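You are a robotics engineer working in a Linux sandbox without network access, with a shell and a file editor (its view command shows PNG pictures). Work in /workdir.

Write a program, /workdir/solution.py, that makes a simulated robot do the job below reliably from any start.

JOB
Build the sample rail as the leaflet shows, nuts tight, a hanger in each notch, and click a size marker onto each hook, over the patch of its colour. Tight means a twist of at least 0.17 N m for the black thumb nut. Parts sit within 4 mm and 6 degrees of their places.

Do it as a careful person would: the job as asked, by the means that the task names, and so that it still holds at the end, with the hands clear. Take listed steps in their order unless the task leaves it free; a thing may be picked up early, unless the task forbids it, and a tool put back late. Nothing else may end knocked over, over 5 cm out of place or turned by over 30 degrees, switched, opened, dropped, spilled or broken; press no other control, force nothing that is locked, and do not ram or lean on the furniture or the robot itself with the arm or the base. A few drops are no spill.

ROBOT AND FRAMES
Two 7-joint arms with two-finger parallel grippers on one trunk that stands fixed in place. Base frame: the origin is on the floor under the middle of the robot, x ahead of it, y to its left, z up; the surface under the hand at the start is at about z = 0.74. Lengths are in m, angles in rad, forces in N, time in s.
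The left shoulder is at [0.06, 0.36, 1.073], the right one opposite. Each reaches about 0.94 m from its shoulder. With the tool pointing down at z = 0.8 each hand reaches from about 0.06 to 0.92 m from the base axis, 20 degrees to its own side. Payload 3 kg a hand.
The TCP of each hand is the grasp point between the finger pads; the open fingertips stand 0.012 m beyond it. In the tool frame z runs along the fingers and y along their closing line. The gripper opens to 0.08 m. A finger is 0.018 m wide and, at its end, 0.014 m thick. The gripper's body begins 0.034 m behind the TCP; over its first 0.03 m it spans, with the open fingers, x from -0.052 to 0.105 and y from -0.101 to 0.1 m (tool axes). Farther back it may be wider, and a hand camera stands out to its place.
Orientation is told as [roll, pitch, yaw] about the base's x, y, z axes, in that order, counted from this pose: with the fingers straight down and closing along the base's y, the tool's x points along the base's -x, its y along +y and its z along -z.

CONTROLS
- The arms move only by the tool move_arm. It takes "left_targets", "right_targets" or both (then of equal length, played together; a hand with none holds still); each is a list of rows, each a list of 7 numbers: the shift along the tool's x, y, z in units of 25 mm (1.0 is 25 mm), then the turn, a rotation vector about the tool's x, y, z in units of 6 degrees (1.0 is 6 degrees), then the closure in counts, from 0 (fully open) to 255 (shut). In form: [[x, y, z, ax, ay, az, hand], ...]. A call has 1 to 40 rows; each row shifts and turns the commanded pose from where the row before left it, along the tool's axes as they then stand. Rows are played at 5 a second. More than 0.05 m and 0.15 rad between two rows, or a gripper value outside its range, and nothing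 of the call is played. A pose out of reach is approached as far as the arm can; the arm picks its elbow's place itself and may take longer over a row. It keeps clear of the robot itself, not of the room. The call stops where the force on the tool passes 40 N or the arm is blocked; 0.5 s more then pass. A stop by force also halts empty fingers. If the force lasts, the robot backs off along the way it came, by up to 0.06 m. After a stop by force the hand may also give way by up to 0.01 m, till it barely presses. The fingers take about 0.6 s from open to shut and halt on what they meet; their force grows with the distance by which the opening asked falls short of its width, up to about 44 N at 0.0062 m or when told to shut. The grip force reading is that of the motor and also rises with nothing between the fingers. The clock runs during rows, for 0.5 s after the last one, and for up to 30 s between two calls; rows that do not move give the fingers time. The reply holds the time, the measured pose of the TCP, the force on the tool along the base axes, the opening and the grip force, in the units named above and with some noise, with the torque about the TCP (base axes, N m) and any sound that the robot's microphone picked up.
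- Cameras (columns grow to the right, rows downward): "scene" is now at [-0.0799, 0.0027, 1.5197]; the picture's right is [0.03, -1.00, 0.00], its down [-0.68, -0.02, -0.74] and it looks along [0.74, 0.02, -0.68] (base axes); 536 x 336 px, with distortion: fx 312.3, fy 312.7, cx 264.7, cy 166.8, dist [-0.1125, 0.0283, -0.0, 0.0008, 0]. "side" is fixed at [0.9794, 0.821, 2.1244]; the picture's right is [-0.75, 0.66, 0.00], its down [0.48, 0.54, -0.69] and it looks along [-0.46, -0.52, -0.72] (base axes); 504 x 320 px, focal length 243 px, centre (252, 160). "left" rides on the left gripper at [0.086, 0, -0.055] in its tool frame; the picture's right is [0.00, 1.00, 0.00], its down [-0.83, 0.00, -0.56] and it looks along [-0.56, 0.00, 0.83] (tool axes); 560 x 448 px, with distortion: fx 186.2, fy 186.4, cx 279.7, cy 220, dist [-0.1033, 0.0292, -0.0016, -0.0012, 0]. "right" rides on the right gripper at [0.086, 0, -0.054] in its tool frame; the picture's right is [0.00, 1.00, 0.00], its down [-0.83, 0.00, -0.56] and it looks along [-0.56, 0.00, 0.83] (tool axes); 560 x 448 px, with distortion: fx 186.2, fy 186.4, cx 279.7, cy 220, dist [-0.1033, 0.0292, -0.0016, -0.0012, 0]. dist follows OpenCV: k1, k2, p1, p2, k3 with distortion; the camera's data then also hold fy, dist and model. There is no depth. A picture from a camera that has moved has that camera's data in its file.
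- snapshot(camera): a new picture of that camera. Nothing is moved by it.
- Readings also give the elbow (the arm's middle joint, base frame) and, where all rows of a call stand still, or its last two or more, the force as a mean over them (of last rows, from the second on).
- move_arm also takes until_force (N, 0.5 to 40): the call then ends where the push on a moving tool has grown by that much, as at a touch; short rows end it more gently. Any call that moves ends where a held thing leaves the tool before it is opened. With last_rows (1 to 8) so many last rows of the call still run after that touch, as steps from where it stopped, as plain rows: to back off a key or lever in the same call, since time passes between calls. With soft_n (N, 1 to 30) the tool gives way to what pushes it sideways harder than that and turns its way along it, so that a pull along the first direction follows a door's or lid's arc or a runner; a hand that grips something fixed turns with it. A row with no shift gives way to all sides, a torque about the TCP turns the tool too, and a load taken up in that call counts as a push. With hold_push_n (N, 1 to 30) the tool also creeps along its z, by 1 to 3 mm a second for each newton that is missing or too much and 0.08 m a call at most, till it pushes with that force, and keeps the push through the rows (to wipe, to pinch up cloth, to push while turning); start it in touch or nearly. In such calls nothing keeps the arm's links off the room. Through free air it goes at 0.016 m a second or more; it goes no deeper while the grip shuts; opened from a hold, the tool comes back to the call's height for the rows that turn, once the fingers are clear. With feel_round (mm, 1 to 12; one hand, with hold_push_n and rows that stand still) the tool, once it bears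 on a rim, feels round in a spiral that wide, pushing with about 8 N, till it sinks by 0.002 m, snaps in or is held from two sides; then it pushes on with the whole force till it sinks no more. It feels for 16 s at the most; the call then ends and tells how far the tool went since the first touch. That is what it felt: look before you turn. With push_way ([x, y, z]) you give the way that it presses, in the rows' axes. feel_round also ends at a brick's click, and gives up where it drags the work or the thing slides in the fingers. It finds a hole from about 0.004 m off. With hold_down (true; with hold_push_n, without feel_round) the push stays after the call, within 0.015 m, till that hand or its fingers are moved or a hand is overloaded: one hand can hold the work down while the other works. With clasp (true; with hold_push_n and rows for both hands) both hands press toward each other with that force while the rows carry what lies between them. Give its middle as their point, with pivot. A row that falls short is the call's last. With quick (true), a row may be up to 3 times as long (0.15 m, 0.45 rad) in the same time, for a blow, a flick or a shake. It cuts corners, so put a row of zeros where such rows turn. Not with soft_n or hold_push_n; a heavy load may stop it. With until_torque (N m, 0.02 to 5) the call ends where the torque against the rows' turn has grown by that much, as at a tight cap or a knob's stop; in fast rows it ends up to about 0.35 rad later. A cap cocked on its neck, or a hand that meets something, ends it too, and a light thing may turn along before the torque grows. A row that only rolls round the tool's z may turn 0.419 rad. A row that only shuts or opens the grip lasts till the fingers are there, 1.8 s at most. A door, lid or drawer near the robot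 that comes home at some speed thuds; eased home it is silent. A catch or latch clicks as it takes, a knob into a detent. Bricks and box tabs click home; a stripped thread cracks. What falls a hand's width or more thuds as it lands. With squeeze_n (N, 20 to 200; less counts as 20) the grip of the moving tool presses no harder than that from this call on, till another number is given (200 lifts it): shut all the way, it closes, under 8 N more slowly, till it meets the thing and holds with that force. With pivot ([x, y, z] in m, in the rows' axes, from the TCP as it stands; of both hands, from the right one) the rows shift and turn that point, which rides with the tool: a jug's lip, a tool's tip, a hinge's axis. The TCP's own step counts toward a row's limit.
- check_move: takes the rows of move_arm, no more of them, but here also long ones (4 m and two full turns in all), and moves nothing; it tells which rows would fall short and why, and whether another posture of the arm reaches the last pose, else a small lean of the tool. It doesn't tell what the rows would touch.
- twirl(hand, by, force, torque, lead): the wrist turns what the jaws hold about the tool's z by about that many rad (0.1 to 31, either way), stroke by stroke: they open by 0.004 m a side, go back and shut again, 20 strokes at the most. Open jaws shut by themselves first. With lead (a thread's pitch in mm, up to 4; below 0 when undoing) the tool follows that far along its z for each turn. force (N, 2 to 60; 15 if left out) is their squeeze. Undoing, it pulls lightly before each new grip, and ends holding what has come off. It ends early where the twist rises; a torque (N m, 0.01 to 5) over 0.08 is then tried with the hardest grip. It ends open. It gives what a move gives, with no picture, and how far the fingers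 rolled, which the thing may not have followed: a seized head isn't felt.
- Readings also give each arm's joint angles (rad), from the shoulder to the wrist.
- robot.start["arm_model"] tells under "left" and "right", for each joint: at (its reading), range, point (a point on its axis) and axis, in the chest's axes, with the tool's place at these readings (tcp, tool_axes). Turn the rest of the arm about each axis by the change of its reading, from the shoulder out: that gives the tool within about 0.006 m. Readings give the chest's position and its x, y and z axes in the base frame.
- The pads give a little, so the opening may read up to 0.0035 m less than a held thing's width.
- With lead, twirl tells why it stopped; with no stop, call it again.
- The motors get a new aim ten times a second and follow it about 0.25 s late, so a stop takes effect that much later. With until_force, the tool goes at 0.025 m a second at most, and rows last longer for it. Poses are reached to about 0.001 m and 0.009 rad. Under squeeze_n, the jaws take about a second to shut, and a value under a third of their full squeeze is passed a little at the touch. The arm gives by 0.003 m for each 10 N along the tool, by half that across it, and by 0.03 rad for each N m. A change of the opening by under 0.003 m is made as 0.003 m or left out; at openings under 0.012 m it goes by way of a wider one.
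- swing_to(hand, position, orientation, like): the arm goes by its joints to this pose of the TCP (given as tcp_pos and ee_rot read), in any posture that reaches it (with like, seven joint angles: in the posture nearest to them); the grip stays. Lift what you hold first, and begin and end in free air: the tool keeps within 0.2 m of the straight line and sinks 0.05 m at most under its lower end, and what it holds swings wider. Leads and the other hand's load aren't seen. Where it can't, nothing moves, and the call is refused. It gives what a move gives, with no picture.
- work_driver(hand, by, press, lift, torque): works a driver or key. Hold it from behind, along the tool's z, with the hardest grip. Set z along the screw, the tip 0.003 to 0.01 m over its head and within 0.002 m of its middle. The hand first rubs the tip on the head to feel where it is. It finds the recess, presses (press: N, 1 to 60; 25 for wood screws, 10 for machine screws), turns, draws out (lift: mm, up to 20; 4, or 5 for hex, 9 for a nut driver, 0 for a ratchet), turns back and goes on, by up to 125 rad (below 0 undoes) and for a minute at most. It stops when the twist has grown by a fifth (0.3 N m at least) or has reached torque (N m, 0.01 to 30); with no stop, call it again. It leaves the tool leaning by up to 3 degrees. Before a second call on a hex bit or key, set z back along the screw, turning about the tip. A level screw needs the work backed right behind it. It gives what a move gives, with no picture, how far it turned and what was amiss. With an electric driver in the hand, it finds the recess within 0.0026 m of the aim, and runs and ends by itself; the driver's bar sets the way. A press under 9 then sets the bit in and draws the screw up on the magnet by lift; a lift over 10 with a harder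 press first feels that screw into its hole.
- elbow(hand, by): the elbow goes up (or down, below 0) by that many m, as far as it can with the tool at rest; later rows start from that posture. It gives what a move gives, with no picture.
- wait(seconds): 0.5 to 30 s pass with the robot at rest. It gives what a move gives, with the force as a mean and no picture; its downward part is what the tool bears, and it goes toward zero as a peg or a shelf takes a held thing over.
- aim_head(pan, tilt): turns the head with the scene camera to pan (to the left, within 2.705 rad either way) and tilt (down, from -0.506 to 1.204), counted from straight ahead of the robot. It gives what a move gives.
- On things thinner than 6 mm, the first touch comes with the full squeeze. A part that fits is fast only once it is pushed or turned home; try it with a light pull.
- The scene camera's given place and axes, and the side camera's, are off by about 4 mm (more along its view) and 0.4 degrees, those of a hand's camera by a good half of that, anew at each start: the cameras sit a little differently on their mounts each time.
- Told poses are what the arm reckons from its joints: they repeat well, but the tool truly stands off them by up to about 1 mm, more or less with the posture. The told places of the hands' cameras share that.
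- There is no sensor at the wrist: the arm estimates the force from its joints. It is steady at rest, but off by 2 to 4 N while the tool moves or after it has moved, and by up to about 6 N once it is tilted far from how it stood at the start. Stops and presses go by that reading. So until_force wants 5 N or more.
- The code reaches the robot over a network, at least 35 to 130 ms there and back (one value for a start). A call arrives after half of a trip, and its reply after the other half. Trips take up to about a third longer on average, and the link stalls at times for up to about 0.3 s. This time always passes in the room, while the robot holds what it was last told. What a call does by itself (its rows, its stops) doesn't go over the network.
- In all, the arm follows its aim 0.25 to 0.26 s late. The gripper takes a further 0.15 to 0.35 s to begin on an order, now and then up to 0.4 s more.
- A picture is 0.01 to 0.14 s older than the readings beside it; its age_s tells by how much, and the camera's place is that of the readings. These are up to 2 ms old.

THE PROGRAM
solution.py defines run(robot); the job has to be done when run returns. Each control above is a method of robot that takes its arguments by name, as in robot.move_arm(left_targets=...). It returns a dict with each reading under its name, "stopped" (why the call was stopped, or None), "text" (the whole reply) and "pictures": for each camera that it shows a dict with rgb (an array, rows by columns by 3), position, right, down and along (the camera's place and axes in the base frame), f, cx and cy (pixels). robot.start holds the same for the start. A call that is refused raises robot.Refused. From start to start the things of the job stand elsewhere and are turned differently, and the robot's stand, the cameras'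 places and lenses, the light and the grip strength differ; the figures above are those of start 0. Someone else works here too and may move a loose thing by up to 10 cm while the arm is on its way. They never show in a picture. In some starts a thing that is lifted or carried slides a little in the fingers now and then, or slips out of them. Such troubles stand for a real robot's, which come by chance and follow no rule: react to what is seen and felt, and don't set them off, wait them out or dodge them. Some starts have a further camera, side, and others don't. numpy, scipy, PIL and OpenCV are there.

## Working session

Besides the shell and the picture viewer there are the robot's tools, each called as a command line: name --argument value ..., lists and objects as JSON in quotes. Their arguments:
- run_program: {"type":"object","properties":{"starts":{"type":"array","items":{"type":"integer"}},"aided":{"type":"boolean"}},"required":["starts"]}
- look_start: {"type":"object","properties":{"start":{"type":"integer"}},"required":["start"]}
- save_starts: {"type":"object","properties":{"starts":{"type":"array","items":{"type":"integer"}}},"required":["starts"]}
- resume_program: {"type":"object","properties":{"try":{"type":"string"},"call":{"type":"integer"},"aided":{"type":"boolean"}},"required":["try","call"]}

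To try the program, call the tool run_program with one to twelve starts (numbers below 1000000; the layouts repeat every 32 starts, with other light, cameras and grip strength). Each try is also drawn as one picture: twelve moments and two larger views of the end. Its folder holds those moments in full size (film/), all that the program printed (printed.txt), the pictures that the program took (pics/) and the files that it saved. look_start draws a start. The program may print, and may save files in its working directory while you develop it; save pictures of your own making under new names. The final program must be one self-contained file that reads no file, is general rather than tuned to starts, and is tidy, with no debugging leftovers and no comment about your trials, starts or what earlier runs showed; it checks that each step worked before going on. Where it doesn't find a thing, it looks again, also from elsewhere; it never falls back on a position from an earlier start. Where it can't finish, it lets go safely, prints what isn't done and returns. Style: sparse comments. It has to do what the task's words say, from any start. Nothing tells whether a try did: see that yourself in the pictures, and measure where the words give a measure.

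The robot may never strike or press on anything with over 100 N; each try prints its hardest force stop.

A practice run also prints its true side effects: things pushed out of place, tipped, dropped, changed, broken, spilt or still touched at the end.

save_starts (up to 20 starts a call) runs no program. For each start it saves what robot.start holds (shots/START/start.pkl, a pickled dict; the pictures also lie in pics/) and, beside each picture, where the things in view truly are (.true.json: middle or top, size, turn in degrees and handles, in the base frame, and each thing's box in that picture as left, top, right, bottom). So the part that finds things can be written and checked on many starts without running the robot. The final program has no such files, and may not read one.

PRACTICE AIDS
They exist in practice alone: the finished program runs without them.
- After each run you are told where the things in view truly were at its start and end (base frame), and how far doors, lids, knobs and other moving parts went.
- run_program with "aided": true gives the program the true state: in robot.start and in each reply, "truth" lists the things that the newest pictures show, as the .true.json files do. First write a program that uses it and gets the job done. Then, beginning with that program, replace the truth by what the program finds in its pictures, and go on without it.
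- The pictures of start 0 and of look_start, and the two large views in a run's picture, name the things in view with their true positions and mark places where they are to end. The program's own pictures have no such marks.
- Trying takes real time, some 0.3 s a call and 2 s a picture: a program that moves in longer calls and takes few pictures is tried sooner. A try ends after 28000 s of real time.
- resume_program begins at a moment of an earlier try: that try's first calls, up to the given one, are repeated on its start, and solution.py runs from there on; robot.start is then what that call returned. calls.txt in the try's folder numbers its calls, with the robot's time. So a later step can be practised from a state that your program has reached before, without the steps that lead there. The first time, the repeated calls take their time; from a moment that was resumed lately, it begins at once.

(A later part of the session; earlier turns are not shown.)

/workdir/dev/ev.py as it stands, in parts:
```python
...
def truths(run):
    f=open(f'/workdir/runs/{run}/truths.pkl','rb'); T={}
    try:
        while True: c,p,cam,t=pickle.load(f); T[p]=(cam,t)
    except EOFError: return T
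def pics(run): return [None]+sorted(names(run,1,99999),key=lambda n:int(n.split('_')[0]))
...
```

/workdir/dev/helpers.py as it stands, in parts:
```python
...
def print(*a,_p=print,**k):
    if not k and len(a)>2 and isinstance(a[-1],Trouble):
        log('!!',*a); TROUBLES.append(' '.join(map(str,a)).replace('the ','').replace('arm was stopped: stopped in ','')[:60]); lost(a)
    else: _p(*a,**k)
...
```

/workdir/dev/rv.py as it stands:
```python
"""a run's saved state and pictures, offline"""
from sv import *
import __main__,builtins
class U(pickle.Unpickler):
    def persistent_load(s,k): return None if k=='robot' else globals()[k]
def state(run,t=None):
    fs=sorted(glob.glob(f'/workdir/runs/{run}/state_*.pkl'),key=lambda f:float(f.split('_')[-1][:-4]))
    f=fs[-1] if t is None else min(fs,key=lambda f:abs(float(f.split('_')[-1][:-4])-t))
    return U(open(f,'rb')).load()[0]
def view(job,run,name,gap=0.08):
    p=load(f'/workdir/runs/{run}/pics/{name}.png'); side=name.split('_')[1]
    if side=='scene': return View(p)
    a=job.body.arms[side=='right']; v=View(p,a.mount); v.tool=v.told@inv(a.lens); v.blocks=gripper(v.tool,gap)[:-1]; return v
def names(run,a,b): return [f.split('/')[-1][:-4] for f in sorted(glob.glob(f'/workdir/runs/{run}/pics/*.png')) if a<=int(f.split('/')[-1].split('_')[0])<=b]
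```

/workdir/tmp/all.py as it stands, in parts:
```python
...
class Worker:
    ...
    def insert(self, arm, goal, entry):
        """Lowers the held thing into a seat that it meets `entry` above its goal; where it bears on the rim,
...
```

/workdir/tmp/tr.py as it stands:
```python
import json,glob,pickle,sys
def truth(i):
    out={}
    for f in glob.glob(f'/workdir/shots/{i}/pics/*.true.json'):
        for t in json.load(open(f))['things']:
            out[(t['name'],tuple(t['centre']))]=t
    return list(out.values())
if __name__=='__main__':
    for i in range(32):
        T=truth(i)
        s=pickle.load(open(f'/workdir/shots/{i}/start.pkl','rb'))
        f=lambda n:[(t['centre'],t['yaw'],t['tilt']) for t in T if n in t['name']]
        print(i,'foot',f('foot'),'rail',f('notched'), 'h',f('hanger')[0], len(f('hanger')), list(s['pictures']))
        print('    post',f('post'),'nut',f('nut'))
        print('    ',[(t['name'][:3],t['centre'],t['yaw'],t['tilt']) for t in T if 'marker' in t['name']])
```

```bash
cd /workdir && cat dev/dry.py dev/mont.py | cut -c1-240
```

```text
"""dry.py START...: the whole job with perfect vision and plain kinematics"""
import sys,types,copy,warnings; warnings.simplefilter("ignore"); sys.path.insert(0,'/workdir/dev')
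from sv import *
from tr import truth
import sv
def named(T,n): return [t for t in T if n in t['name']]
class Robot:
    class Refused(Exception): pass
    def __init__(s,i):
        s.start=pickle.load(open(f'/workdir/shots/{i}/start.pkl','rb')); s.r={k:v for k,v in s.start.items() if k!='pictures'}; s.r.update(text='heard: snap',stopped=None); s.block={}; s.chain={}
    def put(s,h,p,M):
        s.r[h+'_tcp_pos']=list(p); s.r[h+'_ee_rot']=Rotation.from_matrix(M@TOOL_DOWN).as_euler('xyz').tolist()
        c=s.chain[h]; room,q,_=c.solve([frame(p,M)]); s.r[h+'_joint angles']=q[0]; s.r[h+'_elbow']=c.forward(q)[1][0,3]
        if room[0]<-0.1: LOG.append(f'unreach {h} {np.round(p,3)} {room[0]:.2f}')
    def move_arm(s,**k):
        for h in('left','right'):
            if h+'_targets' not in k: continue
            p=np.array(s.r[h+'_tcp_pos']); M=Rotation.from_euler('xyz',s.r[h+'_ee_rot']).as_matrix()@TOOL_DOWN
            for row in k[h+'_targets']:
                assert np.linalg.norm(row[:3])<=2.0 and np.linalg.norm(row[3:6])*6*DEG<=0.15,row
                p=p+M@np.array(row[:3])*.025; M=M@rot(np.radians(row[3:6])*6); s.r['time']+=.2
                s.r[h+'_finger_gap']=max(.08*(1-row[6]/255),s.block.get(h,0))
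            s.put(h,p,M)
        s.r['time']+=.6; return dict(s.r)
    def swing_to(s,hand,position,orientation,like): s.put(hand,position,TOOL_DOWN); return dict(s.r)
    def elbow(s,**k): return dict(s.r)
    def twirl(s,**k): return dict(s.r,stopped='rose to the torque')
    def snapshot(s,camera): return dict(s.r,pictures={camera:s.start['pictures'][camera]})
LOG=[]; G=sv.__dict__; REALFIT=fit
G['fit']=lambda shape,start,*a,**k:(start,0.8)
G['camera_mount']=lambda *a:np.eye(4)
Arm.look=lambda s:types.SimpleNamespace(tool=s.pose,blocks=[])
def settle(S,t):
    axes=np.r_[t.pose[:3,:3].T,-t.pose[:3,:3].T]; up=axes[axes[:,2].argmax()]; p=turned_about(t.centre,aligning(up,Z),t.pose)
    t.pose=shift(z=TABLE+S.support(t.centre)-bounds([(t.shape,p)])[0,0,2])@p
def refit(S,t,v,*a):
    return 0.8
Scene.refit=Scene.refine=refit; Scene.update=lambda *a:None
def wrapm(cls,name):
    def deco(f):
        old=getattr(cls,name); setattr(cls,name,lambda self,*a,**k:f(old,self,*a,**k))
    return deco
@wrapm(Worker,'grasp')
def _(old,s,arm,g,*a):
    s.body.robot.block[arm.side]=g.width; old(s,arm,g,*a); N[g.thing.name if g.thing.shape is not MARKER else 'marker']+=1
@wrapm(Worker,'release')
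def _(old,s,arm,*a):
    s.body.robot.block[arm.side]=0; t=arm.held; old(s,arm,*a)
    if t.shape is MARKER and t.centre[2]<.78: settle(s.scene,t)
def ftool(a,T):
    l,s=a.lean_and_spin(T); return f'{a.side[0]}{np.round(T[:3,3]*1e3).astype(int).tolist()} lean{np.round(l[:2]/DEG).astype(int).tolist()} spin{s/DEG:.0f}'
@wrapm(Worker,'pick')
def _(old,s,t,*a,**k):
    t0=time.process_time(); arm,goal=old(s,t,*a,**k); g=arm.grip
    if V[0]: print('  picked',t.name,g.axis.round(1),f'tilt{g.tilt/DEG:.0f}',ftool(arm,arm.pose),'->',ftool(arm,goal@inv(arm.hold)),f'cpu{time.process_time()-t0:.1f}')
    return arm,goal
@wrapm(Worker,'hold_out')
def _(old,s,t,*a):
    h=old(s,t,*a); N['handover']+=1
    if V[0]: print('  held out',ftool(h,h.pose),show(t.pose))
    return h
@wrapm(Worker,'route')
def _(old,s,arm,goal):
    t0=time.process_time(); w=old(s,arm,goal)
    if arm.held:
        TOP.append((arm.held.shape is MARKER and goal[2,3]<.85,max(p[2,3] for p in w),time.process_time()-t0))
        if V[0]: print(f'  carry top{TOP[-1][1]*1e3:.0f} cpu{TOP[-1][2]:.1f}')
    return w
N=collections.Counter(); V=[0]; TOP=[]
FRONT={}
def make(i):
    T=truth(i); rb=Robot(i); job=Job(rb); rb.chain={a.side:a.chain for a in job.body.arms}; S=job.scene; A=lambda n,sh,p:S.things.append(Thing(n,sh,p)); rng=np.random.default_rng(i)
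    t=named(T,'foot')[0]; A('foot',FOOT,flat(*t['centre'][:2],TABLE,t['yaw']*DEG))
    t=max(named(T,'post'),key=lambda t:t['centre'][1]); B=flat(*t['centre'][:2],TABLE,wrap(t['yaw']+90,180)*DEG)@shift(.041,-.030); A('board',BOARD,B)
    for k in(0,1): A('post',POST,B@shift(-.041,.030-.0475*k,-TABLE)@resting(POST,LYING,RIB_TOP))
    H=named(T,'small'); y=np.median([h['yaw'] for h in H])*DEG; c=min(H,key=lambda h:h['centre'][1])['centre']; A('rack',RACK,flat(*c[:2],TABLE,y)@shift(0,2.5*HANGER_PITCH))
    for p in S.slots: A('hanger',HANGER,p)
    t=named(T,'notched')[0]; A('rail',RAIL,flat(*t['centre'][:2],0,t['yaw']*DEG)@resting(RAIL,turn(X,t['tilt']*DEG),RIB_TOP if t['centre'][2]>.76 else BOARD_TOP))
    def lean(t,sh,p):
        c=[turned_about(p[:3,3],rot(a*(t['tilt']%90 if t['tilt']%90<45 else 90-t['tilt']%90)*DEG),p) for a in (B[:3,:3]@rot(Z*k*np.pi/4)@X for k in range(8))]
        return max(c,key=lambda q:clearance([(sh,shift(z=.03)@q)],[(BOARD,shift(z=.03)@B)]))
    for t in named(T,'nut'): A('nut',NUT,lean(t,NUT,flat(*t['centre'],0)))
    for c in COLOURS:
        for t in named(T,c)[:1]: A(c,MARKER,lean(t,MARKER,flat(*t['centre'],t['yaw']*DEG)@turn(X,np.round(t['tilt']/90)*np.pi/2)))
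    G['fit']=REALFIT; S.find_front([View(rb.start['pictures'][k]) for k in('left','right','scene')]); G['fit']=lambda shape,start,*a,**k:(start,0.8)
    A('leaflet',LEAFLET,shift(S.front+.403,.03,TABLE)@turn(Y,29*DEG)); A('clutter',CLUTTER,shift(S.front+.403,.03,TABLE)); S.patches=list(COLOURS)
    for n in PARTS:
        while S.lacks(n):
            p=B@flat(rng.uniform(-.15,.15),rng.uniform(-.09,-.03),0,rng.uniform(0,7))@shift(z=-TABLE)@resting(*((NUT,np.eye(4)) if n=='nut' else (MARKER,ON_SIDE)),BOARD_TOP)
            if clearance([(MARKER,shift(z=.02)@p)],[(t.shape,shift(z=.02)@t.pose) for t in S.things if t.name!='board'])>.012: A(n,NUT if n=='nut' else MARKER,p)
    return job
@wrapm(Worker,'look_at')
def _(old,s,arm,point,turned,back=.055):
    try: return old(s,arm,point,turned,back)
    except Trouble:
        if V[0]:
            p=frame(point,rot(Z*heading(point-arm.chain.shoulder)))@tool_pose(Z*back,turned*DEG); room,q,f=arm.chain.solve([p])
            print('  look',ftool(arm,p),room,q,s.awkwardness(arm,[p]),clearance(arm.pieces(p),s.obstacles(arm)),clearance([(FOREARM,f[0])],s.obstacles(arm)))
        raise
TRIES=G['TRIES']=3
@wrapm(Job,'perform')
def _(old,s,step):
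    if V[0]: print('==',*step)
    old(s,step)
if __name__=='__main__':
    V[0]='v' in sys.argv
    for i in [int(a) for a in sys.argv[1:] if a!='v']:
        N.clear(); TOP.clear(); LOG.clear(); t0=time.process_time(); job=make(i); job.build(); F=job.scene.the('foot').pose
        low=[t[1] for t in TOP if t[0]]
        print(i,'left',job.to_do()[:1],'n',N['foot'],sum(N.values())-N['foot'],'foot',np.round(F[:2,3],2),round(heading(F[:3,0])/DEG),'top',round(max(low,default=0),2),f't{job.body.readings["time"]:.0f} cpu{time.process_time()-t0:.0f}',LOG[
        if not job.to_do(): pickle.dump({'things':[(t.name,t.pose,t.built) for t in job.scene.things]},open(f'/workdir/tmp/dry{i}.pkl','wb'))
def why(s,thing,grips,goals,also=()):
    S=s.scene; print(' why',thing.name,show(thing.pose),len(grips)); C=collections.Counter()
    for arm in s.body.arms:
        aw=s.awkwardness(arm,[g.pose for g in grips]) if grips else []
        for g,a in zip(grips,aw):
            if a==np.inf: C[arm.side,'pick reach']+=1; continue
            c=[(clearance(gripper(g.pose,g.opening),[(t.shape,t.pose)]),t.name) for t in S.things if t is not thing]; c=min(c)
            if c[0]<-.0005: C[arm.side,'pick hits','table' if clearance(gripper(g.pose,g.opening),[(NUT,shift(z=3))])<=c[0] else c[1]]+=1; C['best']=max(C.get('best',-99),round(c[0]*1e3,1)); continue
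            T=[p@inv(g.hold(g.pose)) for _,p in goals(g)]
            if not T: C[arm.side,'no goals']+=1; continue
            w=s.awkwardness(arm,T)
            C[arm.side,'goal reach' if w.min()==np.inf else 'goal tight' if min(s.tightness([t],g.opening,S.others(thing)) for t,x in zip(T,w) if x<np.inf)==np.inf else 'other']+=1
    print('  ',dict(C))
def explain():
    @wrapm(Worker,'pick')
    def _(old,s,t,grips,goals,views=(),also=(),aids=()):
        try: return old(s,t,grips,goals,views,also,aids)
        except Trouble as e:
            if 'no grip' in str(e): why(s,t,grips,goals,also)
            raise
    @wrapm(Worker,'route')
    def _(old,s,arm,goal):
        try: return old(s,arm,goal)
        except Trouble:
            print(' route',arm.held and arm.held.name,ftool(arm,arm.aim),'->',ftool(arm,goal)); O=s.obstacles(arm)
            for h in(0.95,1.04,1.13):
                up,over=s.raised(arm,arm.aim,h),s.raised(arm,goal,h)
                for nm,a,b in(('up',arm.aim,up),('across',up,over),('down',over,goal)):
                    P=arm.way(a,b,.015,.1); r,q,f=arm.chain.solve(P)
                    print('   ',h,nm,f'room{r.min():.2f} jump{np.abs(np.diff(q,axis=0)).max(initial=0):.1f} tool{min(clearance(arm.pieces(p),O) for p in P)*1e3:.0f} fore{min(clearance([(FOREARM,x)],O) for x in f)*1e3:.0f}',end=';')
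                print()
            raise
import sys,cv2,numpy as np,glob
def mont(files,out,cols=3,s=1.0,crop=None):
    ims=[]
    for f in files:
        im=cv2.imread(f) if isinstance(f,str) else f
        if crop: im=im[crop[1]:crop[3],crop[0]:crop[2]]
        im=cv2.resize(im,None,fx=s,fy=s,interpolation=cv2.INTER_CUBIC if s>=1 else cv2.INTER_AREA)
        if isinstance(f,str): cv2.putText(im,f.split('/')[-1][:-4],(3,14),0,0.5,(0,255,255),1)
        ims.append(im)
    H=max(i.shape[0] for i in ims);W=max(i.shape[1] for i in ims)
    o=np.zeros((H*((len(ims)+cols-1)//cols),W*cols,3),np.uint8)
    for k,i in enumerate(ims): o[k//cols*H:k//cols*H+i.shape[0],k%cols*W:k%cols*W+i.shape[1]]=i
    cv2.imwrite(out,o)
if __name__=='__main__':
    import argparse
    a=argparse.ArgumentParser(); a.add_argument('f',nargs='+'); a.add_argument('-o',default='/workdir/tmp/a.png'); a.add_argument('-c',type=int,default=3); a.add_argument('-s',type=float,default=1); a.add_argument('-r',default=None)
    a=a.parse_args(); mont(a.f,a.o,a.c,a.s,[int(x) for x in a.r.split(',')] if a.r else None)
```

```bash
cd /workdir && sed -n '1,104p' runs/020_start160/log.txt | cut -c1-230 | grep -v "refine\|plan\|swing"
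```

```text
24#15p5 survey 0.547 foot[762, 82, 759] leaf[1038, 37, 870] boar[755, -279, 748] rack[734, 365, 744] hang[736, 275, 812] hang[735, 310, 812] hang[735, 383, 812] hang[735, 346, 812] hang[733, 454, 812] hang[734, 418, 812] post[714,
46#16p5 == foot cpu23 [-0.3, -0.1]
57#22p6   grasp gap27.0 40.8 l[639, 159, 769] lean[0, 0] spin-32
74#34p8   grasp gap27.0 41.3 l[606, 90, 768] lean[0, 0] spin-18
99#48p10   grasp gap27.0 41.7 r[594, -45, 768] lean[0, 0] spin8
116#60p12   grasp gap27.0 41.1 r[466, -64, 769] lean[0, 0] spin8
137#73p14   grasp gap27.0 41.0 l[457, -68, 768] lean[0, 0] spin8
163#86p16   grasp gap27.0 41.1 r[531, 187, 768] lean[0, 0] spin48
180#98p18   grasp gap27.0 41.1 r[583, 141, 768] lean[0, 0] spin49
198#110p20   grasp gap27.1 40.7 r[501, 212, 769] lean[0, 0] spin49
215#122p22   grasp gap27.1 40.8 r[491, 220, 768] lean[0, 0] spin49
232#134p24   grasp gap27.0 40.7 r[520, 248, 769] lean[0, 0] spin41
250#146p26   grasp gap27.0 41.2 r[594, 164, 768] lean[0, 0] spin42
266#158p28   grasp gap27.0 41.0 r[793, -56, 768] lean[0, 0] spin34
286#171p30   grasp gap27.0 41.5 l[624, 186, 768] lean[0, 0] spin31
308#184p32   grasp gap27.0 40.8 r[776, -65, 769] lean[0, 0] spin27
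328#197p34   grasp gap27.0 41.0 l[639, 196, 768] lean[0, 0] spin24
350#210p36   grasp gap27.0 41.0 r[760, -76, 768] lean[0, 0] spin110
360#217p37 == post 1 cpu51 [0.2, -0.0]
366#222p39   refit 2 s0.81  foot [670, 57, 760] err[-0.5, 1.1, 0.5] y96.1 t0.0 /y96 t0
372#226p41   refit 2 s0.85  post [713, -249, 765] err[0.3, 0.5, 0.0] y155.2 t90.0 /y-90 t90
380#232p42   grasp gap17.7 40.9 r[767, -249, 770] lean[0, 10] spin0
382#233p42    ['stopped in row 3 (right hand): the held thing left the tool; the commanded pose is now the measured one'] [[-0.6, 1.2, -0.2]]
382#233p42 !! post 1 - the right arm was stopped: stopped in row 3 (right hand): the held thing left the tool; the commanded pose is now the measured one
384#235p43   DROP post from [620.3, -250.1, 765.0] [-0.3, 90.0, 0.0] at [620.2, -251.4, 791.1] [89.8, 89.7, 90.4] truth [([713, -251, 765], -90.0, 90), ([713, -298, 765], -90.0, 90)]
410#252p48 survey 0.547 foot[670, 57, 760] leaf[1038, 37, 870] boar[755, -279, 748] rack[734, 365, 744] hang[736, 275, 812] hang[735, 310, 812] hang[735, 383, 812] hang[735, 346, 812] hang[733, 454, 812] hang[734, 419, 812] post[7
431#253p48 == post 1 cpu73 [0.2, -0.1]
437#257p50   refit 2 s0.82  foot [670, 57, 760] err[-0.3, 1.0, 0.5] y96.0 t0.0 /y96 t0
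443#261p52   refit 2 s0.84  post [714, -250, 765] err[0.7, 1.0, 0.0] y149.2 t90.0 /y-90 t90
456#267p53   grasp gap18.0 40.9 r[766, -249, 770] lean[0, 10] spin181
457#268p53   picked [-0. -1. -0.] [  0.   0. 146.] tilt-10 -> r[686, -95, 895] lean[80, 8] spin-84 cpu0.5
457#268p53   carry top945 cpu0.1
467#271p54   hold [0.76 0.61] gap18.0 d[-1.7, 0.0, 0.1][-0.0, 0.6, -0.1] post [686, -91, 891] err[-0.0, 1.5, -1.1] y96.1 t0.8 /y6 t0 | before [-0.1, 1.1, 0.6]
473#276p54   insert [0. 0.] [ 0.2  1.  -1.9] [0.  2.  4.5] [ 0.12 -0.28 -0.26]
477#280p55 == post 2 cpu75 [0.2, 0.5]
488#285p57   refit 2 s0.77  foot [671, 58, 760] err[0.6, 1.6, 0.5] y96.1 t0.0 /y96 t0
501#293p59   refit 2 s0.84  post [713, -298, 765] err[0.4, 0.2, 0.0] y1.8 t90.0 /y-90 t90
511#300p60   grasp gap18.0 40.9 r[767, -298, 771] lean[0, 20] spin0
512#301p60   picked [0. 1. 0.] [  0.   0. 146.] tilt20 -> r[656, 199, 896] lean[69, 7] spin96 cpu0.5
513#302p60   carry top1007 cpu0.3
520#304p61   hold [0.85 0.83] gap17.9 d[0.0, 0.0, 0.0][0.0, 0.0, 0.0] post [656, 205, 891] err[-0.1, 0.7, 0.4] y95.8 t0.2 /y6 t0 | before [-0.1, 0.7, 0.4]
527#309p61    ["stopped in row 10 (right hand): the force on the tool changed by as much as was asked; the commanded pose now lies on the row's line, as far along as the tool got"] [[-0.9, 1.4, 1.9]]
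527#309p61   insert [0. 0.] [-0.3  1.1  0.5] [-0.9  1.4  1.9] [-0.17 -0.46 -0.27]
530#313p62 == rail cpu78 [-0.3, 1.2]
```

```bash
cd /workdir && grep survey runs/020_start160/log.txt | sed 's/hang\[[^]]*\] //g' | cut -c1-420; cat > tmp/t1.py <<'E'
import sys; sys.path.insert(0,'/workdir/dev')
from ev import *
run='020_start160'; T=truths(run); last=None
for p in sorted(T):
    q=[q for q in T[p][1] if 'notched' in q['name']]
    if q:
        c=(np.round(np.array(q[0]['centre'])*1e3).astype(int).tolist(),q[0]['yaw'],q[0]['tilt'])
        if c!=last: print(p,c)
        last=c
E
python tmp/t1.py
```

```text
24#15p5 survey 0.547 foot[762, 82, 759] leaf[1038, 37, 870] boar[755, -279, 748] rack[734, 365, 744] post[714, -250, 764] post[714, -297, 764] rail[732, -136, 748] yell[895, -310, 756] oran[620, -356, 763] red[811, -382, 754] purp[681, -368, 757] blue[891, -354, 759] gree[753, -350, 757] nut[833, -271, 753] nut[851, -319, 752]
410#252p48 survey 0.547 foot[670, 57, 760] leaf[1038, 37, 870] boar[755, -279, 748] rack[734, 365, 744] post[715, -250, 765] post[715, -297, 765] rail[732, -136, 749] yell[895, -309, 757] oran[620, -352, 761] red[811, -382, 755] purp[681, -368, 757] blue[891, -353, 758] gree[753, -350, 756] nut[833, -271, 753] nut[851, -319, 753]
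627#356p75 survey 0.547 foot[671, 58, 760] leaf[1038, 37, 870] boar[755, -279, 748] rack[734, 365, 744] rail[734, -139, 748] yell[896, -310, 756] oran[621, -353, 760] red[811, -382, 754] purp[681, -368, 757] blue[890, -353, 759] gree[754, -351, 754] nut[833, -271, 753] nut[851, -319, 753]
720#391p87 survey 0.547 foot[671, 58, 760] leaf[1035, 38, 870] boar[755, -279, 748] rack[734, 365, 744] rail[735, -138, 748] yell[895, -310, 756] oran[620, -352, 761] red[810, -381, 755] purp[681, -369, 756] blue[891, -354, 758] gree[754, -351, 755] nut[851, -319, 752] nut[833, -271, 752]
845#437p101 survey 0.547 foot[666, 56, 760] leaf[1035, 38, 870] boar[755, -279, 748] rack[734, 365, 744] rail[737, -140, 751] yell[894, -310, 757] oran[620, -353, 760] red[809, -380, 757] purp[681, -368, 757] blue[891, -353, 758] gree[754, -350, 755] nut[851, -319, 753] nut[833, -271, 753]
1 ([731, -137, 749], -1.0, 90)
70 ([620, 9, 1014], 180.0, 90)
71 ([733, -137, 749], 179.0, 90)
83 ([736, -134, 750], 178.0, 140)
95 ([615, 162, 1011], 0.0, 91)
96 ([736, -139, 777], 178.0, 180)
97 ([736, -140, 749], 178.0, 180)
```

```bash
cd /workdir && cat > tmp/t1.py <<'E'
import sys; sys.path.insert(0,'/workdir/tmp')
from tr import truth
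import numpy as np
for i in range(32):
    T=truth(i); q=[t for t in T if 'notched' in t['name']][0]; p=[t for t in T if 'post' in t['name']]; f=[t for t in T if 'foot' in t['name']][0]
    print(i,np.round(np.array(q['centre'])*1e3),q['yaw'],q['tilt'],[np.round(np.array(x['centre'])*1e3).tolist() for x in p],np.round(np.array(f['centre'])*1e3),f['yaw'])
E
python tmp/t1.py; python dev/mont.py runs/020_start160/pics/$(python -c "
import sys; sys.path.insert(0,'dev')
from ev import *
P=pics('020_start160'); print(P[70]+'.png','runs/020_start160/pics/'+P[95]+'.png','runs/020_start160/pics/'+P[107]+'.png','runs/020_start160/pics/'+P[93]+'.png')") -c 2
```

```text
0 [ 731. -137.  749.] -1.0 90 [[713.0, -250.0, 765.0], [713.0, -298.0, 765.0]] [762.  80. 759.] 147.0
1 [ 751. -196.  765.] 0.0 0 [[709.0, -244.0, 765.0], [709.0, -292.0, 765.0]] [753. -47. 759.] -15.0
2 [ 795. -204.  765.] -2.0 0 [[752.0, -251.0, 765.0], [750.0, -299.0, 765.0]] [720.  43. 759.] -88.0
3 [ 836. -199.  765.] 0.0 0 [[763.0, -250.0, 765.0], [763.0, -298.0, 765.0]] [780.  29. 759.] 147.0
4 [ 736. -301.  765.] 3.0 0 [[697.0, -351.0, 765.0], [699.0, -399.0, 765.0]] [739. -99. 759.] 164.0
5 [ 816. -138.  765.] -9.0 0 [[766.0, -179.0, 765.0], [759.0, -226.0, 765.0]] [796.  74. 759.] -167.0
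6 [ 755. -202.  765.] 0.0 0 [[713.0, -250.0, 765.0], [713.0, -298.0, 765.0]] [731.  46. 759.] 52.0
7 [ 755. -202.  765.] 0.0 0 [[713.0, -250.0, 765.0], [713.0, -298.0, 765.0]] [751.  28. 759.] 103.0
8 [ 755. -202.  765.] 0.0 0 [[713.0, -250.0, 765.0], [713.0, -298.0, 765.0]] [758.  12. 759.] 38.0
9 [ 775. -200.  765.] -6.0 0 [[728.0, -243.0, 765.0], [723.0, -291.0, 765.0]] [748. -33. 759.] -177.0
10 [ 755. -302.  765.] 0.0 0 [[713.0, -350.0, 765.0], [713.0, -398.0, 765.0]] [689. -64. 759.] -104.0
11 [ 745. -299.  765.] 0.0 0 [[703.0, -347.0, 765.0], [703.0, -395.0, 765.0]] [755. -61. 759.] -82.0
12 [ 755. -152.  765.] 0.0 0 [[713.0, -200.0, 765.0], [713.0, -248.0, 765.0]] [727.  81. 759.] -106.0
13 [ 757. -202.  765.] 3.0 0 [[717.0, -252.0, 765.0], [720.0, -300.0, 765.0]] [758.  43. 759.] 125.0
14 [ 755. -302.  765.] 0.0 0 [[713.0, -350.0, 765.0], [713.0, -398.0, 765.0]] [740. -55. 759.] 136.0
15 [ 755. -152.  765.] 0.0 0 [[713.0, -200.0, 765.0], [713.0, -248.0, 765.0]] [767.  88. 759.] -60.0
16 [ 776. -279.  765.] -1.0 0 [[733.0, -326.0, 765.0], [732.0, -374.0, 765.0]] [734. -58. 759.] 134.0
17 [ 755. -302.  765.] 0.0 0 [[713.0, -350.0, 765.0], [713.0, -398.0, 765.0]] [758. -96. 759.] -7.0
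18 [ 755. -202.  765.] 0.0 0 [[713.0, -250.0, 765.0], [713.0, -298.0, 765.0]] [751.  37. 759.] -108.0
19 [ 762. -297.  765.] -2.0 0 [[718.0, -343.0, 765.0], [716.0, -391.0, 765.0]] [734. -55. 759.] 57.0
20 [ 693. -148.  765.] -171.0 0 [[694.0, -210.0, 765.0], [698.0, -258.0, 765.0]] [756. 102. 759.] 176.0
21 [ 762. -202.  765.] -1.0 0 [[720.0, -249.0, 765.0], [719.0, -297.0, 765.0]] [718.  39. 759.] -58.0
22 [747. -91. 765.] 0.0 0 [[705.0, -139.0, 765.0], [705.0, -187.0, 765.0]] [746.  77. 759.] 159.0
23 [ 755. -302.  765.] 0.0 0 [[713.0, -350.0, 765.0], [713.0, -398.0, 765.0]] [760. -87. 759.] 167.0
24 [ 755. -252.  765.] 0.0 0 [[713.0, -300.0, 765.0], [713.0, -348.0, 765.0]] [735. -18. 759.] 88.0
25 [ 755. -202.  765.] 0.0 0 [[713.0, -250.0, 765.0], [713.0, -298.0, 765.0]] [650.  39. 759.] 86.0
26 [ 778. -249.  765.] -3.0 0 [[734.0, -295.0, 765.0], [731.0, -342.0, 765.0]] [751.   3. 759.] -44.0
27 [ 755. -202.  765.] 0.0 0 [[713.0, -250.0, 765.0], [713.0, -298.0, 765.0]] [744.  56. 759.] 146.0
28 [ 755. -302.  765.] 0.0 0 [[713.0, -350.0, 765.0], [713.0, -398.0, 765.0]] [737. -97. 759.] -39.0
29 [ 743. -193.  765.] -1.0 0 [[701.0, -241.0, 765.0], [700.0, -289.0, 765.0]] [722.  36. 759.] -66.0
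30 [ 755. -202.  765.] 0.0 0 [[713.0, -250.0, 765.0], [713.0, -298.0, 765.0]] [754.   7. 759.] 152.0
31 [ 755. -202.  765.] 0.0 0 [[713.0, -250.0, 765.0], [713.0, -298.0, 765.0]] [836.  34. 759.] 73.0
```

View /workdir/tmp/a.png

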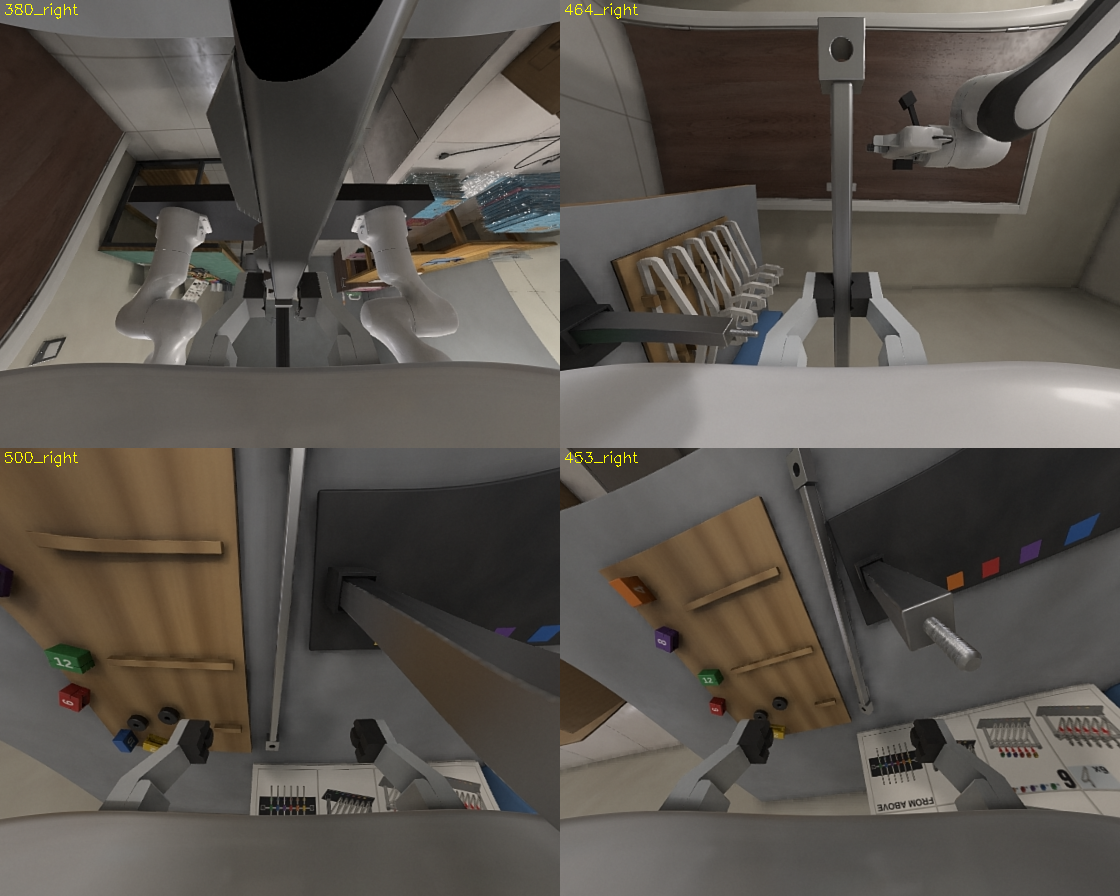

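```bash
cd /workdir && for r in runs/020*; do echo "## $r"; grep -h '!!\|DROP' $r/log.txt | sed 's/; the commanded pose is now the measured one//; s/the \(left\|right\) arm was stopped: stopped in//' | cut -c1-250; done | grep -v "^$" | awk '!/start160/ || 1' | tail -n +12
```

```text
372#179p53 !! nut 1 - the nut is not where it should be
1585#735p171 !! review - the rail is not where it should be
1702#778p189 !! rail - no rail is to be seen
1820#822p207 !! rail - no rail is to be seen
1942#869p225 !! rail - no rail is to be seen
1942#869p225 !! SKIP rail
## runs/020_start164
868#327p71 !! hanger 2 -  row 4 (left hand): the held thing left the tool
870#329p72   DROP hanger from [779.3, 257.4, 863.7] [-0.0, 0.0, 19.1] at [778.2, 256.0, 979.7] [-0.1, -0.3, 19.8] truth []
913#350p79 !! hanger 2 - no grip on the hanger will do
1002#396p91 !! hanger 3 - no grip on the hanger will do
1091#442p103 !! hanger 4 - no grip on the hanger will do
1135#462p110 !! hanger 4 - no grip on the hanger will do
1175#481p117 !! hanger 4 - no grip on the hanger will do
1175#481p117 !! SKIP hanger 4
1218#501p124 !! hanger 5 - no grip on the hanger will do
1259#520p131 !! hanger 5 - no grip on the hanger will do
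1341#554p144 !! hanger 5 - no grip on the hanger will do
1341#554p144 !! SKIP hanger 5
## runs/020_start165
575#323p55 !! foot - the foot does not come into place
2123#1058p211 !! marker 5 - the right arm was stopped: out of reach
2161#1075p216 !! marker 5 - no green is to be seen
2192#1091p221 !! marker 5 - no green is to be seen
2192#1091p221 !! SKIP marker 5
## runs/020_start170
146#67p12 !! foot - the foot is not between the pads
302#140p26 !! foot - something is in the way to the foot
438#206p39 !! foot - the foot did not follow
808#417p86 !! nut 1 -  row 4 (right hand): the held thing left the tool
810#419p87   DROP nut from [865.8, -348.0, 754.0] [0.0, -0.0, -0.0] at [867.1, -348.0, 939.2] [-0.4, 0.1, -0.2] truth [([866, -348, 754], -166.0, 0), ([844, -391, 754], 9.0, 0)]
1106#488p106 !! nut 2 - the nut is not where it should be
1178#525p116 !! nut 2 -  row 13 (right hand): the held thing left the tool
1181#527p117   DROP nut from [829.9, -445.0, 754.0] [0.0, -0.0, 0.0] at [723.2, -112.8, 947.8] [-0.2, 0.1, 52.4] truth [([661, -170, 929], -103.0, 0), ([741, -172, 746], 77.0, 0)]
1586#670p146 !! hanger 2 -  row 4 (left hand): the held thing left the tool
1588#672p147   DROP hanger from [716.2, 262.0, 864.7] [-0.0, 0.0, 3.1] at [716.0, 262.6, 1029.9] [-0.4, 0.0, 3.0] truth [([719, 283, 824], 3.0, 20)]
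1650#699p155 !! hanger 2 - something is in the way to the hanger
1749#747p167 !! hanger 3 - no grip on the hanger will do
1837#789p179 !! hanger 4 - no grip on the hanger will do
1887#813p186 !! hanger 4 - no grip on the hanger will do
1931#832p193 !! hanger 4 - no grip on the hanger will do
1931#832p193 !! SKIP hanger 4
1973#851p200 !! hanger 5 - no grip on the hanger will do
2015#870p207 !! hanger 5 - no grip on the hanger will do
2063#894p214 !! hanger 5 - no grip on the hanger will do
2063#894p214 !! SKIP hanger 5
## runs/020_start173
222#117p25 !! post 2 - there is no clear way for the right arm
307#160p36 !! post 2 -  row 3 (right hand): the held thing left the tool
309#162p37   DROP post from [626.3, -303.1, 765.0] [-1.9, 90.0, 0.0] at [626.3, -302.9, 911.7] [-90.0, 89.9, -88.2] truth [([678, -129, 842], 10.0, 0), ([724, -300, 765], -88.0, 90)]
396#197p47 !! post 2 -  row 3 (right hand): the held thing left the tool
398#199p48   DROP post from [630.9, -302.0, 765.0] [-1.4, 90.0, 0.0] at [631.0, -302.0, 789.5] [89.9, 89.8, 91.5] truth [([678, -129, 842], 10.0, 0), ([724, -299, 765], -88.0, 90)]
486#237p58 !! post 2 -  row 3 (right hand): the held thing left the tool
488#239p59   DROP post from [631.1, -301.7, 765.0] [-1.3, 90.0, 0.0] at [631.1, -302.6, 911.3] [-90.1, 89.9, -88.6] truth [([678, -129, 842], 10.0, 0), ([726, -300, 765], -89.0, 90)]
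564#272p69 !! post 2 - there is no clear way for the right arm
564#272p69 !! SKIP post 2
## runs/020_start177
970#361p76 !! hanger 0 - no grip on the hanger will do
1049#393p89 !! hanger 0 - no grip on the hanger will do
1535#661p146 !! marker 1 - there is no clear way for the right arm
1695#753p167 !! marker 2 - no red is to be seen
1778#794p181 !! marker 2 - no red is to be seen
2270#1108p240 !! marker 2 - no red is to be seen
2270#1108p240 !! SKIP marker 2
## runs/020_start180
332#182p35 !! post 2 -  row 7 (right hand): the held thing left the tool
334#184p36   DROP post from [606.0, -265.3, 765.0] [-4.8, 90.0, 0.0] at [591.7, -267.4, 1060.3] [89.9, 89.9, 94.6] truth [([620, -87, 842], -8.0, 0), ([678, -260, 765], -85.0, 90)]
741#331p72 !! nut 2 -  row 6 (right hand): the held thing left the tool
743#333p73   DROP nut from [875.1, -191.1, 754.0] [-0.0, 0.0, -0.0] at [835.6, -116.7, 911.3] [-0.4, 0.0, 5.3] truth [([621, -87, 929], 58.0, 0), ([847, -207, 754], -22.0, 180)]
1206#505p111 !! hanger 4 -  row 24 (left hand): the held thing left the tool
1208#507p112   DROP hanger from [778.9, 478.8, 863.4] [-0.2, 0.0, -18.8] at [728.8, 256.2, 1097.9] [-19.8, -6.3, 98.2] truth [([698, 267, 752], 93.0, 90)]
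1346#573p136 !! hanger 5 - no hanger is to be seen
1440#617p152 !! hanger 5 - no hanger is to be seen
1523#657p168 !! hanger 5 - no hanger is to be seen
1523#657p168 !! SKIP hanger 5
1936#904p223 !! marker 2 - the marker does not come to stand upright
## runs/020_start182
890#341p76 !! hanger 3 -  row 16 (left hand): the held thing left the tool
892#343p77   DROP hanger from [721.1, 499.0, 864.7] [0.0, -0.0, 15.5] at [725.1, 335.6, 950.7] [-14.7, 0.1, 101.9] truth []
1075#441p109 !! hanger 5 - no hanger is to be seen
1160#480p125 !! hanger 5 - no hanger is to be seen
1243#518p141 !! hanger 5 - no hanger is to be seen
1243#518p141 !! SKIP hanger 5
## runs/020_start185
1104#437p98 !! marker 1 - no grip on the orange will do
## runs/020_start187
802#287p63 !! tight nut 2 - the nut is not where it should be
1753#862p184 !! review - the rail is not where it should be
1829#896p195 !! rail - no grip on the rail will do
1903#931p206 !! rail - no grip on the rail will do
1975#965p217 !! rail - no grip on the rail will do
1975#965p217 !! SKIP rail
## runs/020_start190
1183#542p117 !! marker 2 -  row 14 (right hand): the held thing left the tool
1185#544p118   DROP red from [835.5, -355.8, 758.0] [-0.0, 0.0, 179.6] at [693.2, -50.2, 992.8] [0.2, -0.0, 178.4] truth [([688, -36, 757], 19.0, 90)]
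1238#567p126 !! marker 2 - the red is not where it should be
1543#751p169 !! marker 2 - the red is not where it should be
1589#772p177 !! marker 2 - the red is not where it should be
1672#811p191 !! marker 2 - the red is not where it should be
1672#811p191 !! SKIP marker 2
```

```bash
cd /workdir && sed -n '/== post 1/,$p' runs/020_start173/log.txt | cut -c1-200 | grep -v "judge\|survey\|swing"; sed -n '150,162p;190,199p' runs/020_start173/calls.txt | tr '\n' ';'
```

```text
145#69p13 == post 1 cpu32 [0.1, 0.2]
152#74p15   refit 2 s0.83  foot [653, 16, 760] err[1.5, 0.3, 0.5] y99.6 t0.0 /y100 t0
158#78p17   refit 2 s0.84  post [718, -252, 765] err[0.7, 0.1, 0.0] y-89.2 t90.0 /y-87 t90
162#81p18   refine 3 s0.83  post [718, -252, 765] err[0.6, 0.3, 0.0] y-89.2 t90.0 /y-87 t90
166#84p18   grasp gap17.7 24.6 r[771, -250, 771] lean[0, 10] spin2
167#85p18   picked [0. 1. 0.] [  0.   0. 146.] tilt10 -> r[678, -135, 896] lean[79, 13] spin100 cpu0.4
167#85p18   carry top946 cpu0.3
174#87p19   hold [0.8  0.79] gap17.7 d[0.0, 0.0, 0.0][0.0, 0.0, 0.0] post [679, -130, 894] err[-0.3, 0.2, 0.6] y99.5 t0.5 /y10 t0 | before [-0.3, 0.2, 0.6]
181#92p19    ["stopped in row 10 (right hand): the force on the tool changed by as much as was asked; the commanded pose now lies on the row's line, as far along as the tool got"] [[-0.5, -3.5, 4.0]]
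181#92p19   insert [0. 0.] [ 0.2 -0.2  0.1] [-0.5 -3.5  4. ] [-0.12  0.05 -0.45]
183#95p20   refine 1 s0.79  post [677, -129, 842] err[-0.6, -0.5, -0.0] y100.0 t0.3 /y10 t0
185#96p20 == post 2 cpu35 [0.1, 0.8]
201#104p22   refit 2 s0.76  foot [650, 16, 760] err[-0.7, 0.2, 0.5] y100.1 t0.0 /y100 t0
211#110p24   refit 2 s0.85  post [720, -300, 765] err[-0.2, 0.2, 0.0] y3.2 t90.0 /y-87 t90
211#110p24   refit 2 s0.66 c0.1 purple [731, -353, 756] err[-0.6, -0.5, 0.0] y51.3 t90.0 /y-128 t90
216#113p25   refine 3 s0.83  post [720, -300, 765] err[-0.0, 0.3, 0.0] y3.2 t90.0 /y-87 t90
221#116p25   grasp gap17.7 25.2 r[747, -299, 772] lean[-1, 20] spin2
222#117p25   picked [0. 1. 0.] [  0.   0. 120.] tilt20 -> r[618, 161, 869] lean[12, -69] spin10 cpu0.7
222#117p25 !! post 2 - there is no clear way for the right arm
226#118p25   carry top802 cpu0.0
227#120p26   hold [0.88 0.8 ] gap17.7 d[0.0, 0.0, 0.0][0.0, 0.0, 0.0] post [720, -300, 795] err[0.2, 0.4, 0.3] y-175.7 t90.2 /y-88 t90 | before [0.2, 0.4, 0.3]
272#141p31 == post 2 cpu55 [0.3, -0.3]
280#145p32   elbow {'hand': 'left', 'by': 0.024435050739392894} None
281#147p33   refit 2 s0.76  foot [650, 16, 760] err[-0.8, 0.3, 0.5] y100.1 t0.0 /y100 t0
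291#152p35   refit 2 s0.82  post [719, -300, 765] err[0.3, -0.1, 0.0] y141.9 t90.0 /y-88 t90
291#152p35   refit 2 s0.68 c0.1 purple [732, -353, 756] err[-0.5, -0.3, 0.0] y51.3 t90.0 /y-128 t90
300#155p36   refine 3 s0.81  post [719, -300, 765] err[0.2, -0.1, 0.0] y141.9 t90.0 /y-88 t90
305#158p36   grasp gap17.7 25.0 r[773, -298, 770] lean[0, 10] spin182
306#159p36   picked [-0. -1. -0.] [  0.   0. 146.] tilt-10 -> r[620, 161, 895] lean[14, -79] spin190 cpu0.8
306#159p36   carry top1006 cpu0.3
307#160p36    ['stopped in row 3 (right hand): the held thing left the tool; the commanded pose is now the measured one'] [[1.5, -2.2, -0.5]]
307#160p36 !! post 2 - the right arm was stopped: stopped in row 3 (right hand): the held thing left the tool; the commanded pose is now the measured one
309#162p37   DROP post from [626.3, -303.1, 765.0] [-1.9, 90.0, 0.0] at [626.3, -302.9, 911.7] [-90.0, 89.9, -88.2] truth [([678, -129, 842], 10.0, 0), ([724, -300, 765], -88.0, 90)]
362#179p42 == post 2 cpu81 [0.1, 0.3]
369#183p44   refit 2 s0.74  foot [650, 16, 760] err[-0.6, 0.1, 0.5] y100.2 t0.0 /y100 t0
378#188p46   refit 2 s0.82  post [724, -300, 765] err[-0.1, 0.3, 0.0] y-66.4 t90.0 /y-88 t90
378#188p46   refit 2 s0.68 c0.1 purple [732, -353, 756] err[-0.3, -0.3, 0.0] y51.3 t90.0 /y-128 t90
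389#191p46   elbow {'hand': 'right', 'by': 0.03335912761444626} None
390#193p47   refine 3 s0.81  post [724, -300, 765] err[-0.2, 0.3, 0.0] y-66.4 t90.0 /y-88 t90
395#196p47   grasp gap17.7 24.6 r[777, -298, 771] lean[1, -20] spin182
396#197p47    ['stopped in row 3 (right hand): the held thing left the tool; the commanded pose is now the measured one'] [[0.1, -2.7, 0.2]]
396#197p47 !! post 2 - the right arm was stopped: stopped in row 3 (right hand): the held thing left the tool; the commanded pose is now the measured one
398#199p48   DROP post from [630.9, -302.0, 765.0] [-1.4, 90.0, 0.0] at [631.0, -302.0, 789.5] [89.9, 89.8, 91.5] truth [([678, -129, 842], 10.0, 0), ([724, -299, 765], -88.0, 90)]
448#216p53 == post 2 cpu106 [0.3, 0.2]
456#220p54   elbow {'hand': 'left', 'by': 0.02440851821749379} None
457#222p55   refit 2 s0.74  foot [650, 16, 760] err[-1.0, 0.2, 0.5] y100.1 t0.0 /y100 t0
467#227p57   refit 2 s0.84  post [724, -299, 765] err[0.3, -0.4, 0.0] y121.3 t90.0 /y-88 t90
467#227p57   refit 2 s0.67 c0.1 purple [731, -353, 756] err[-0.6, -0.3, 0.0] y51.7 t90.0 /y-128 t90
477#230p57   elbow {'hand': 'right', 'by': 0.03945311633533555} None
478#232p58   refine 3 s0.82  post [724, -300, 765] err[0.1, -0.5, 0.0] y121.2 t90.0 /y-88 t90
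483#235p58   grasp gap17.7 24.8 r[726, -300, 770] lean[0, 10] spin182
484#236p58   picked [-0. -1. -0.] [ 0.  0. 95.] tilt-10 -> r[619, 161, 844] lean[14, -79] spin190 cpu0.8
484#236p58   carry top1006 cpu0.3
486#237p58    ['stopped in row 3 (right hand): the held thing left the tool; the commanded pose is now the measured one'] [[0.7, -0.3, -0.6]]
486#237p58 !! post 2 - the right arm was stopped: stopped in row 3 (right hand): the held thing left the tool; the commanded pose is now the measured one
488#239p59   DROP post from [631.1, -301.7, 765.0] [-1.3, 90.0, 0.0] at [631.1, -302.6, 911.3] [-90.1, 89.9, -88.6] truth [([678, -129, 842], 10.0, 0), ([726, -300, 765], -89.0, 90)]
538#256p64 == post 2 cpu131 [0.0, 0.2]
544#260p66   refit 2 s0.75  foot [650, 16, 760] err[-0.8, 0.4, 0.5] y100.1 t0.0 /y100 t0
553#265p68   refit 2 s0.85  post [726, -300, 765] err[-0.4, -0.1, 0.0] y-64.0 t90.0 /y-89 t90
553#265p68   refit 2 s0.68 c0.1 purple [731, -353, 756] err[-0.7, -0.3, 0.0] y51.4 t90.0 /y-128 t90
559#268p69   refine 3 s0.85  post [726, -300, 765] err[-0.3, -0.1, 0.0] y-64.0 t90.0 /y-89 t90
563#271p69   grasp gap17.7 24.8 r[728, -300, 771] lean[0, 20] spin1
564#272p69   picked [0. 1. 0.] [ 0.  0. 95.] tilt20 -> r[619, 161, 844] lean[12, -69] spin10 cpu0.8
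564#272p69 !! post 2 - there is no clear way for the right arm
564#272p69 !! SKIP post 2
568#273p69   carry top801 cpu0.0
569#275p70   hold [0.85 0.73] gap17.7 d[2.6, -0.0, 1.7][-0.0, -3.7, 0.1] post [723, -299, 795] err[-1.8, -0.1, -0.4] y-0.3 t86.3 /y-89 t90 | before [1.2, -0.1, 0.4]
581#284p70 end cpu136
150 287.9 s snapshot;151 290.8 s move_arm;152 290.9 s snapshot;153 293.6 s move_arm;154 300.1 s move_arm;155 300.2 s snapshot;156 301.2 s move_arm;157 303.2 s move_arm;158 304.6 s move_arm;159 305.8 s move_arm;160 307.3 s move_arm;161 309.4 s wait;162 309.5 s snapshot;190 387.9 s move_arm;191 389.4 s elbow;192 390.4 s move_arm;193 390.5 s snapshot;194 391.7 s move_arm;195 393.7 s move_arm;196 395.1 s move_arm;197 396.2 s move_arm;198 398.3 s wait;199 398.4 s snapshot;
```

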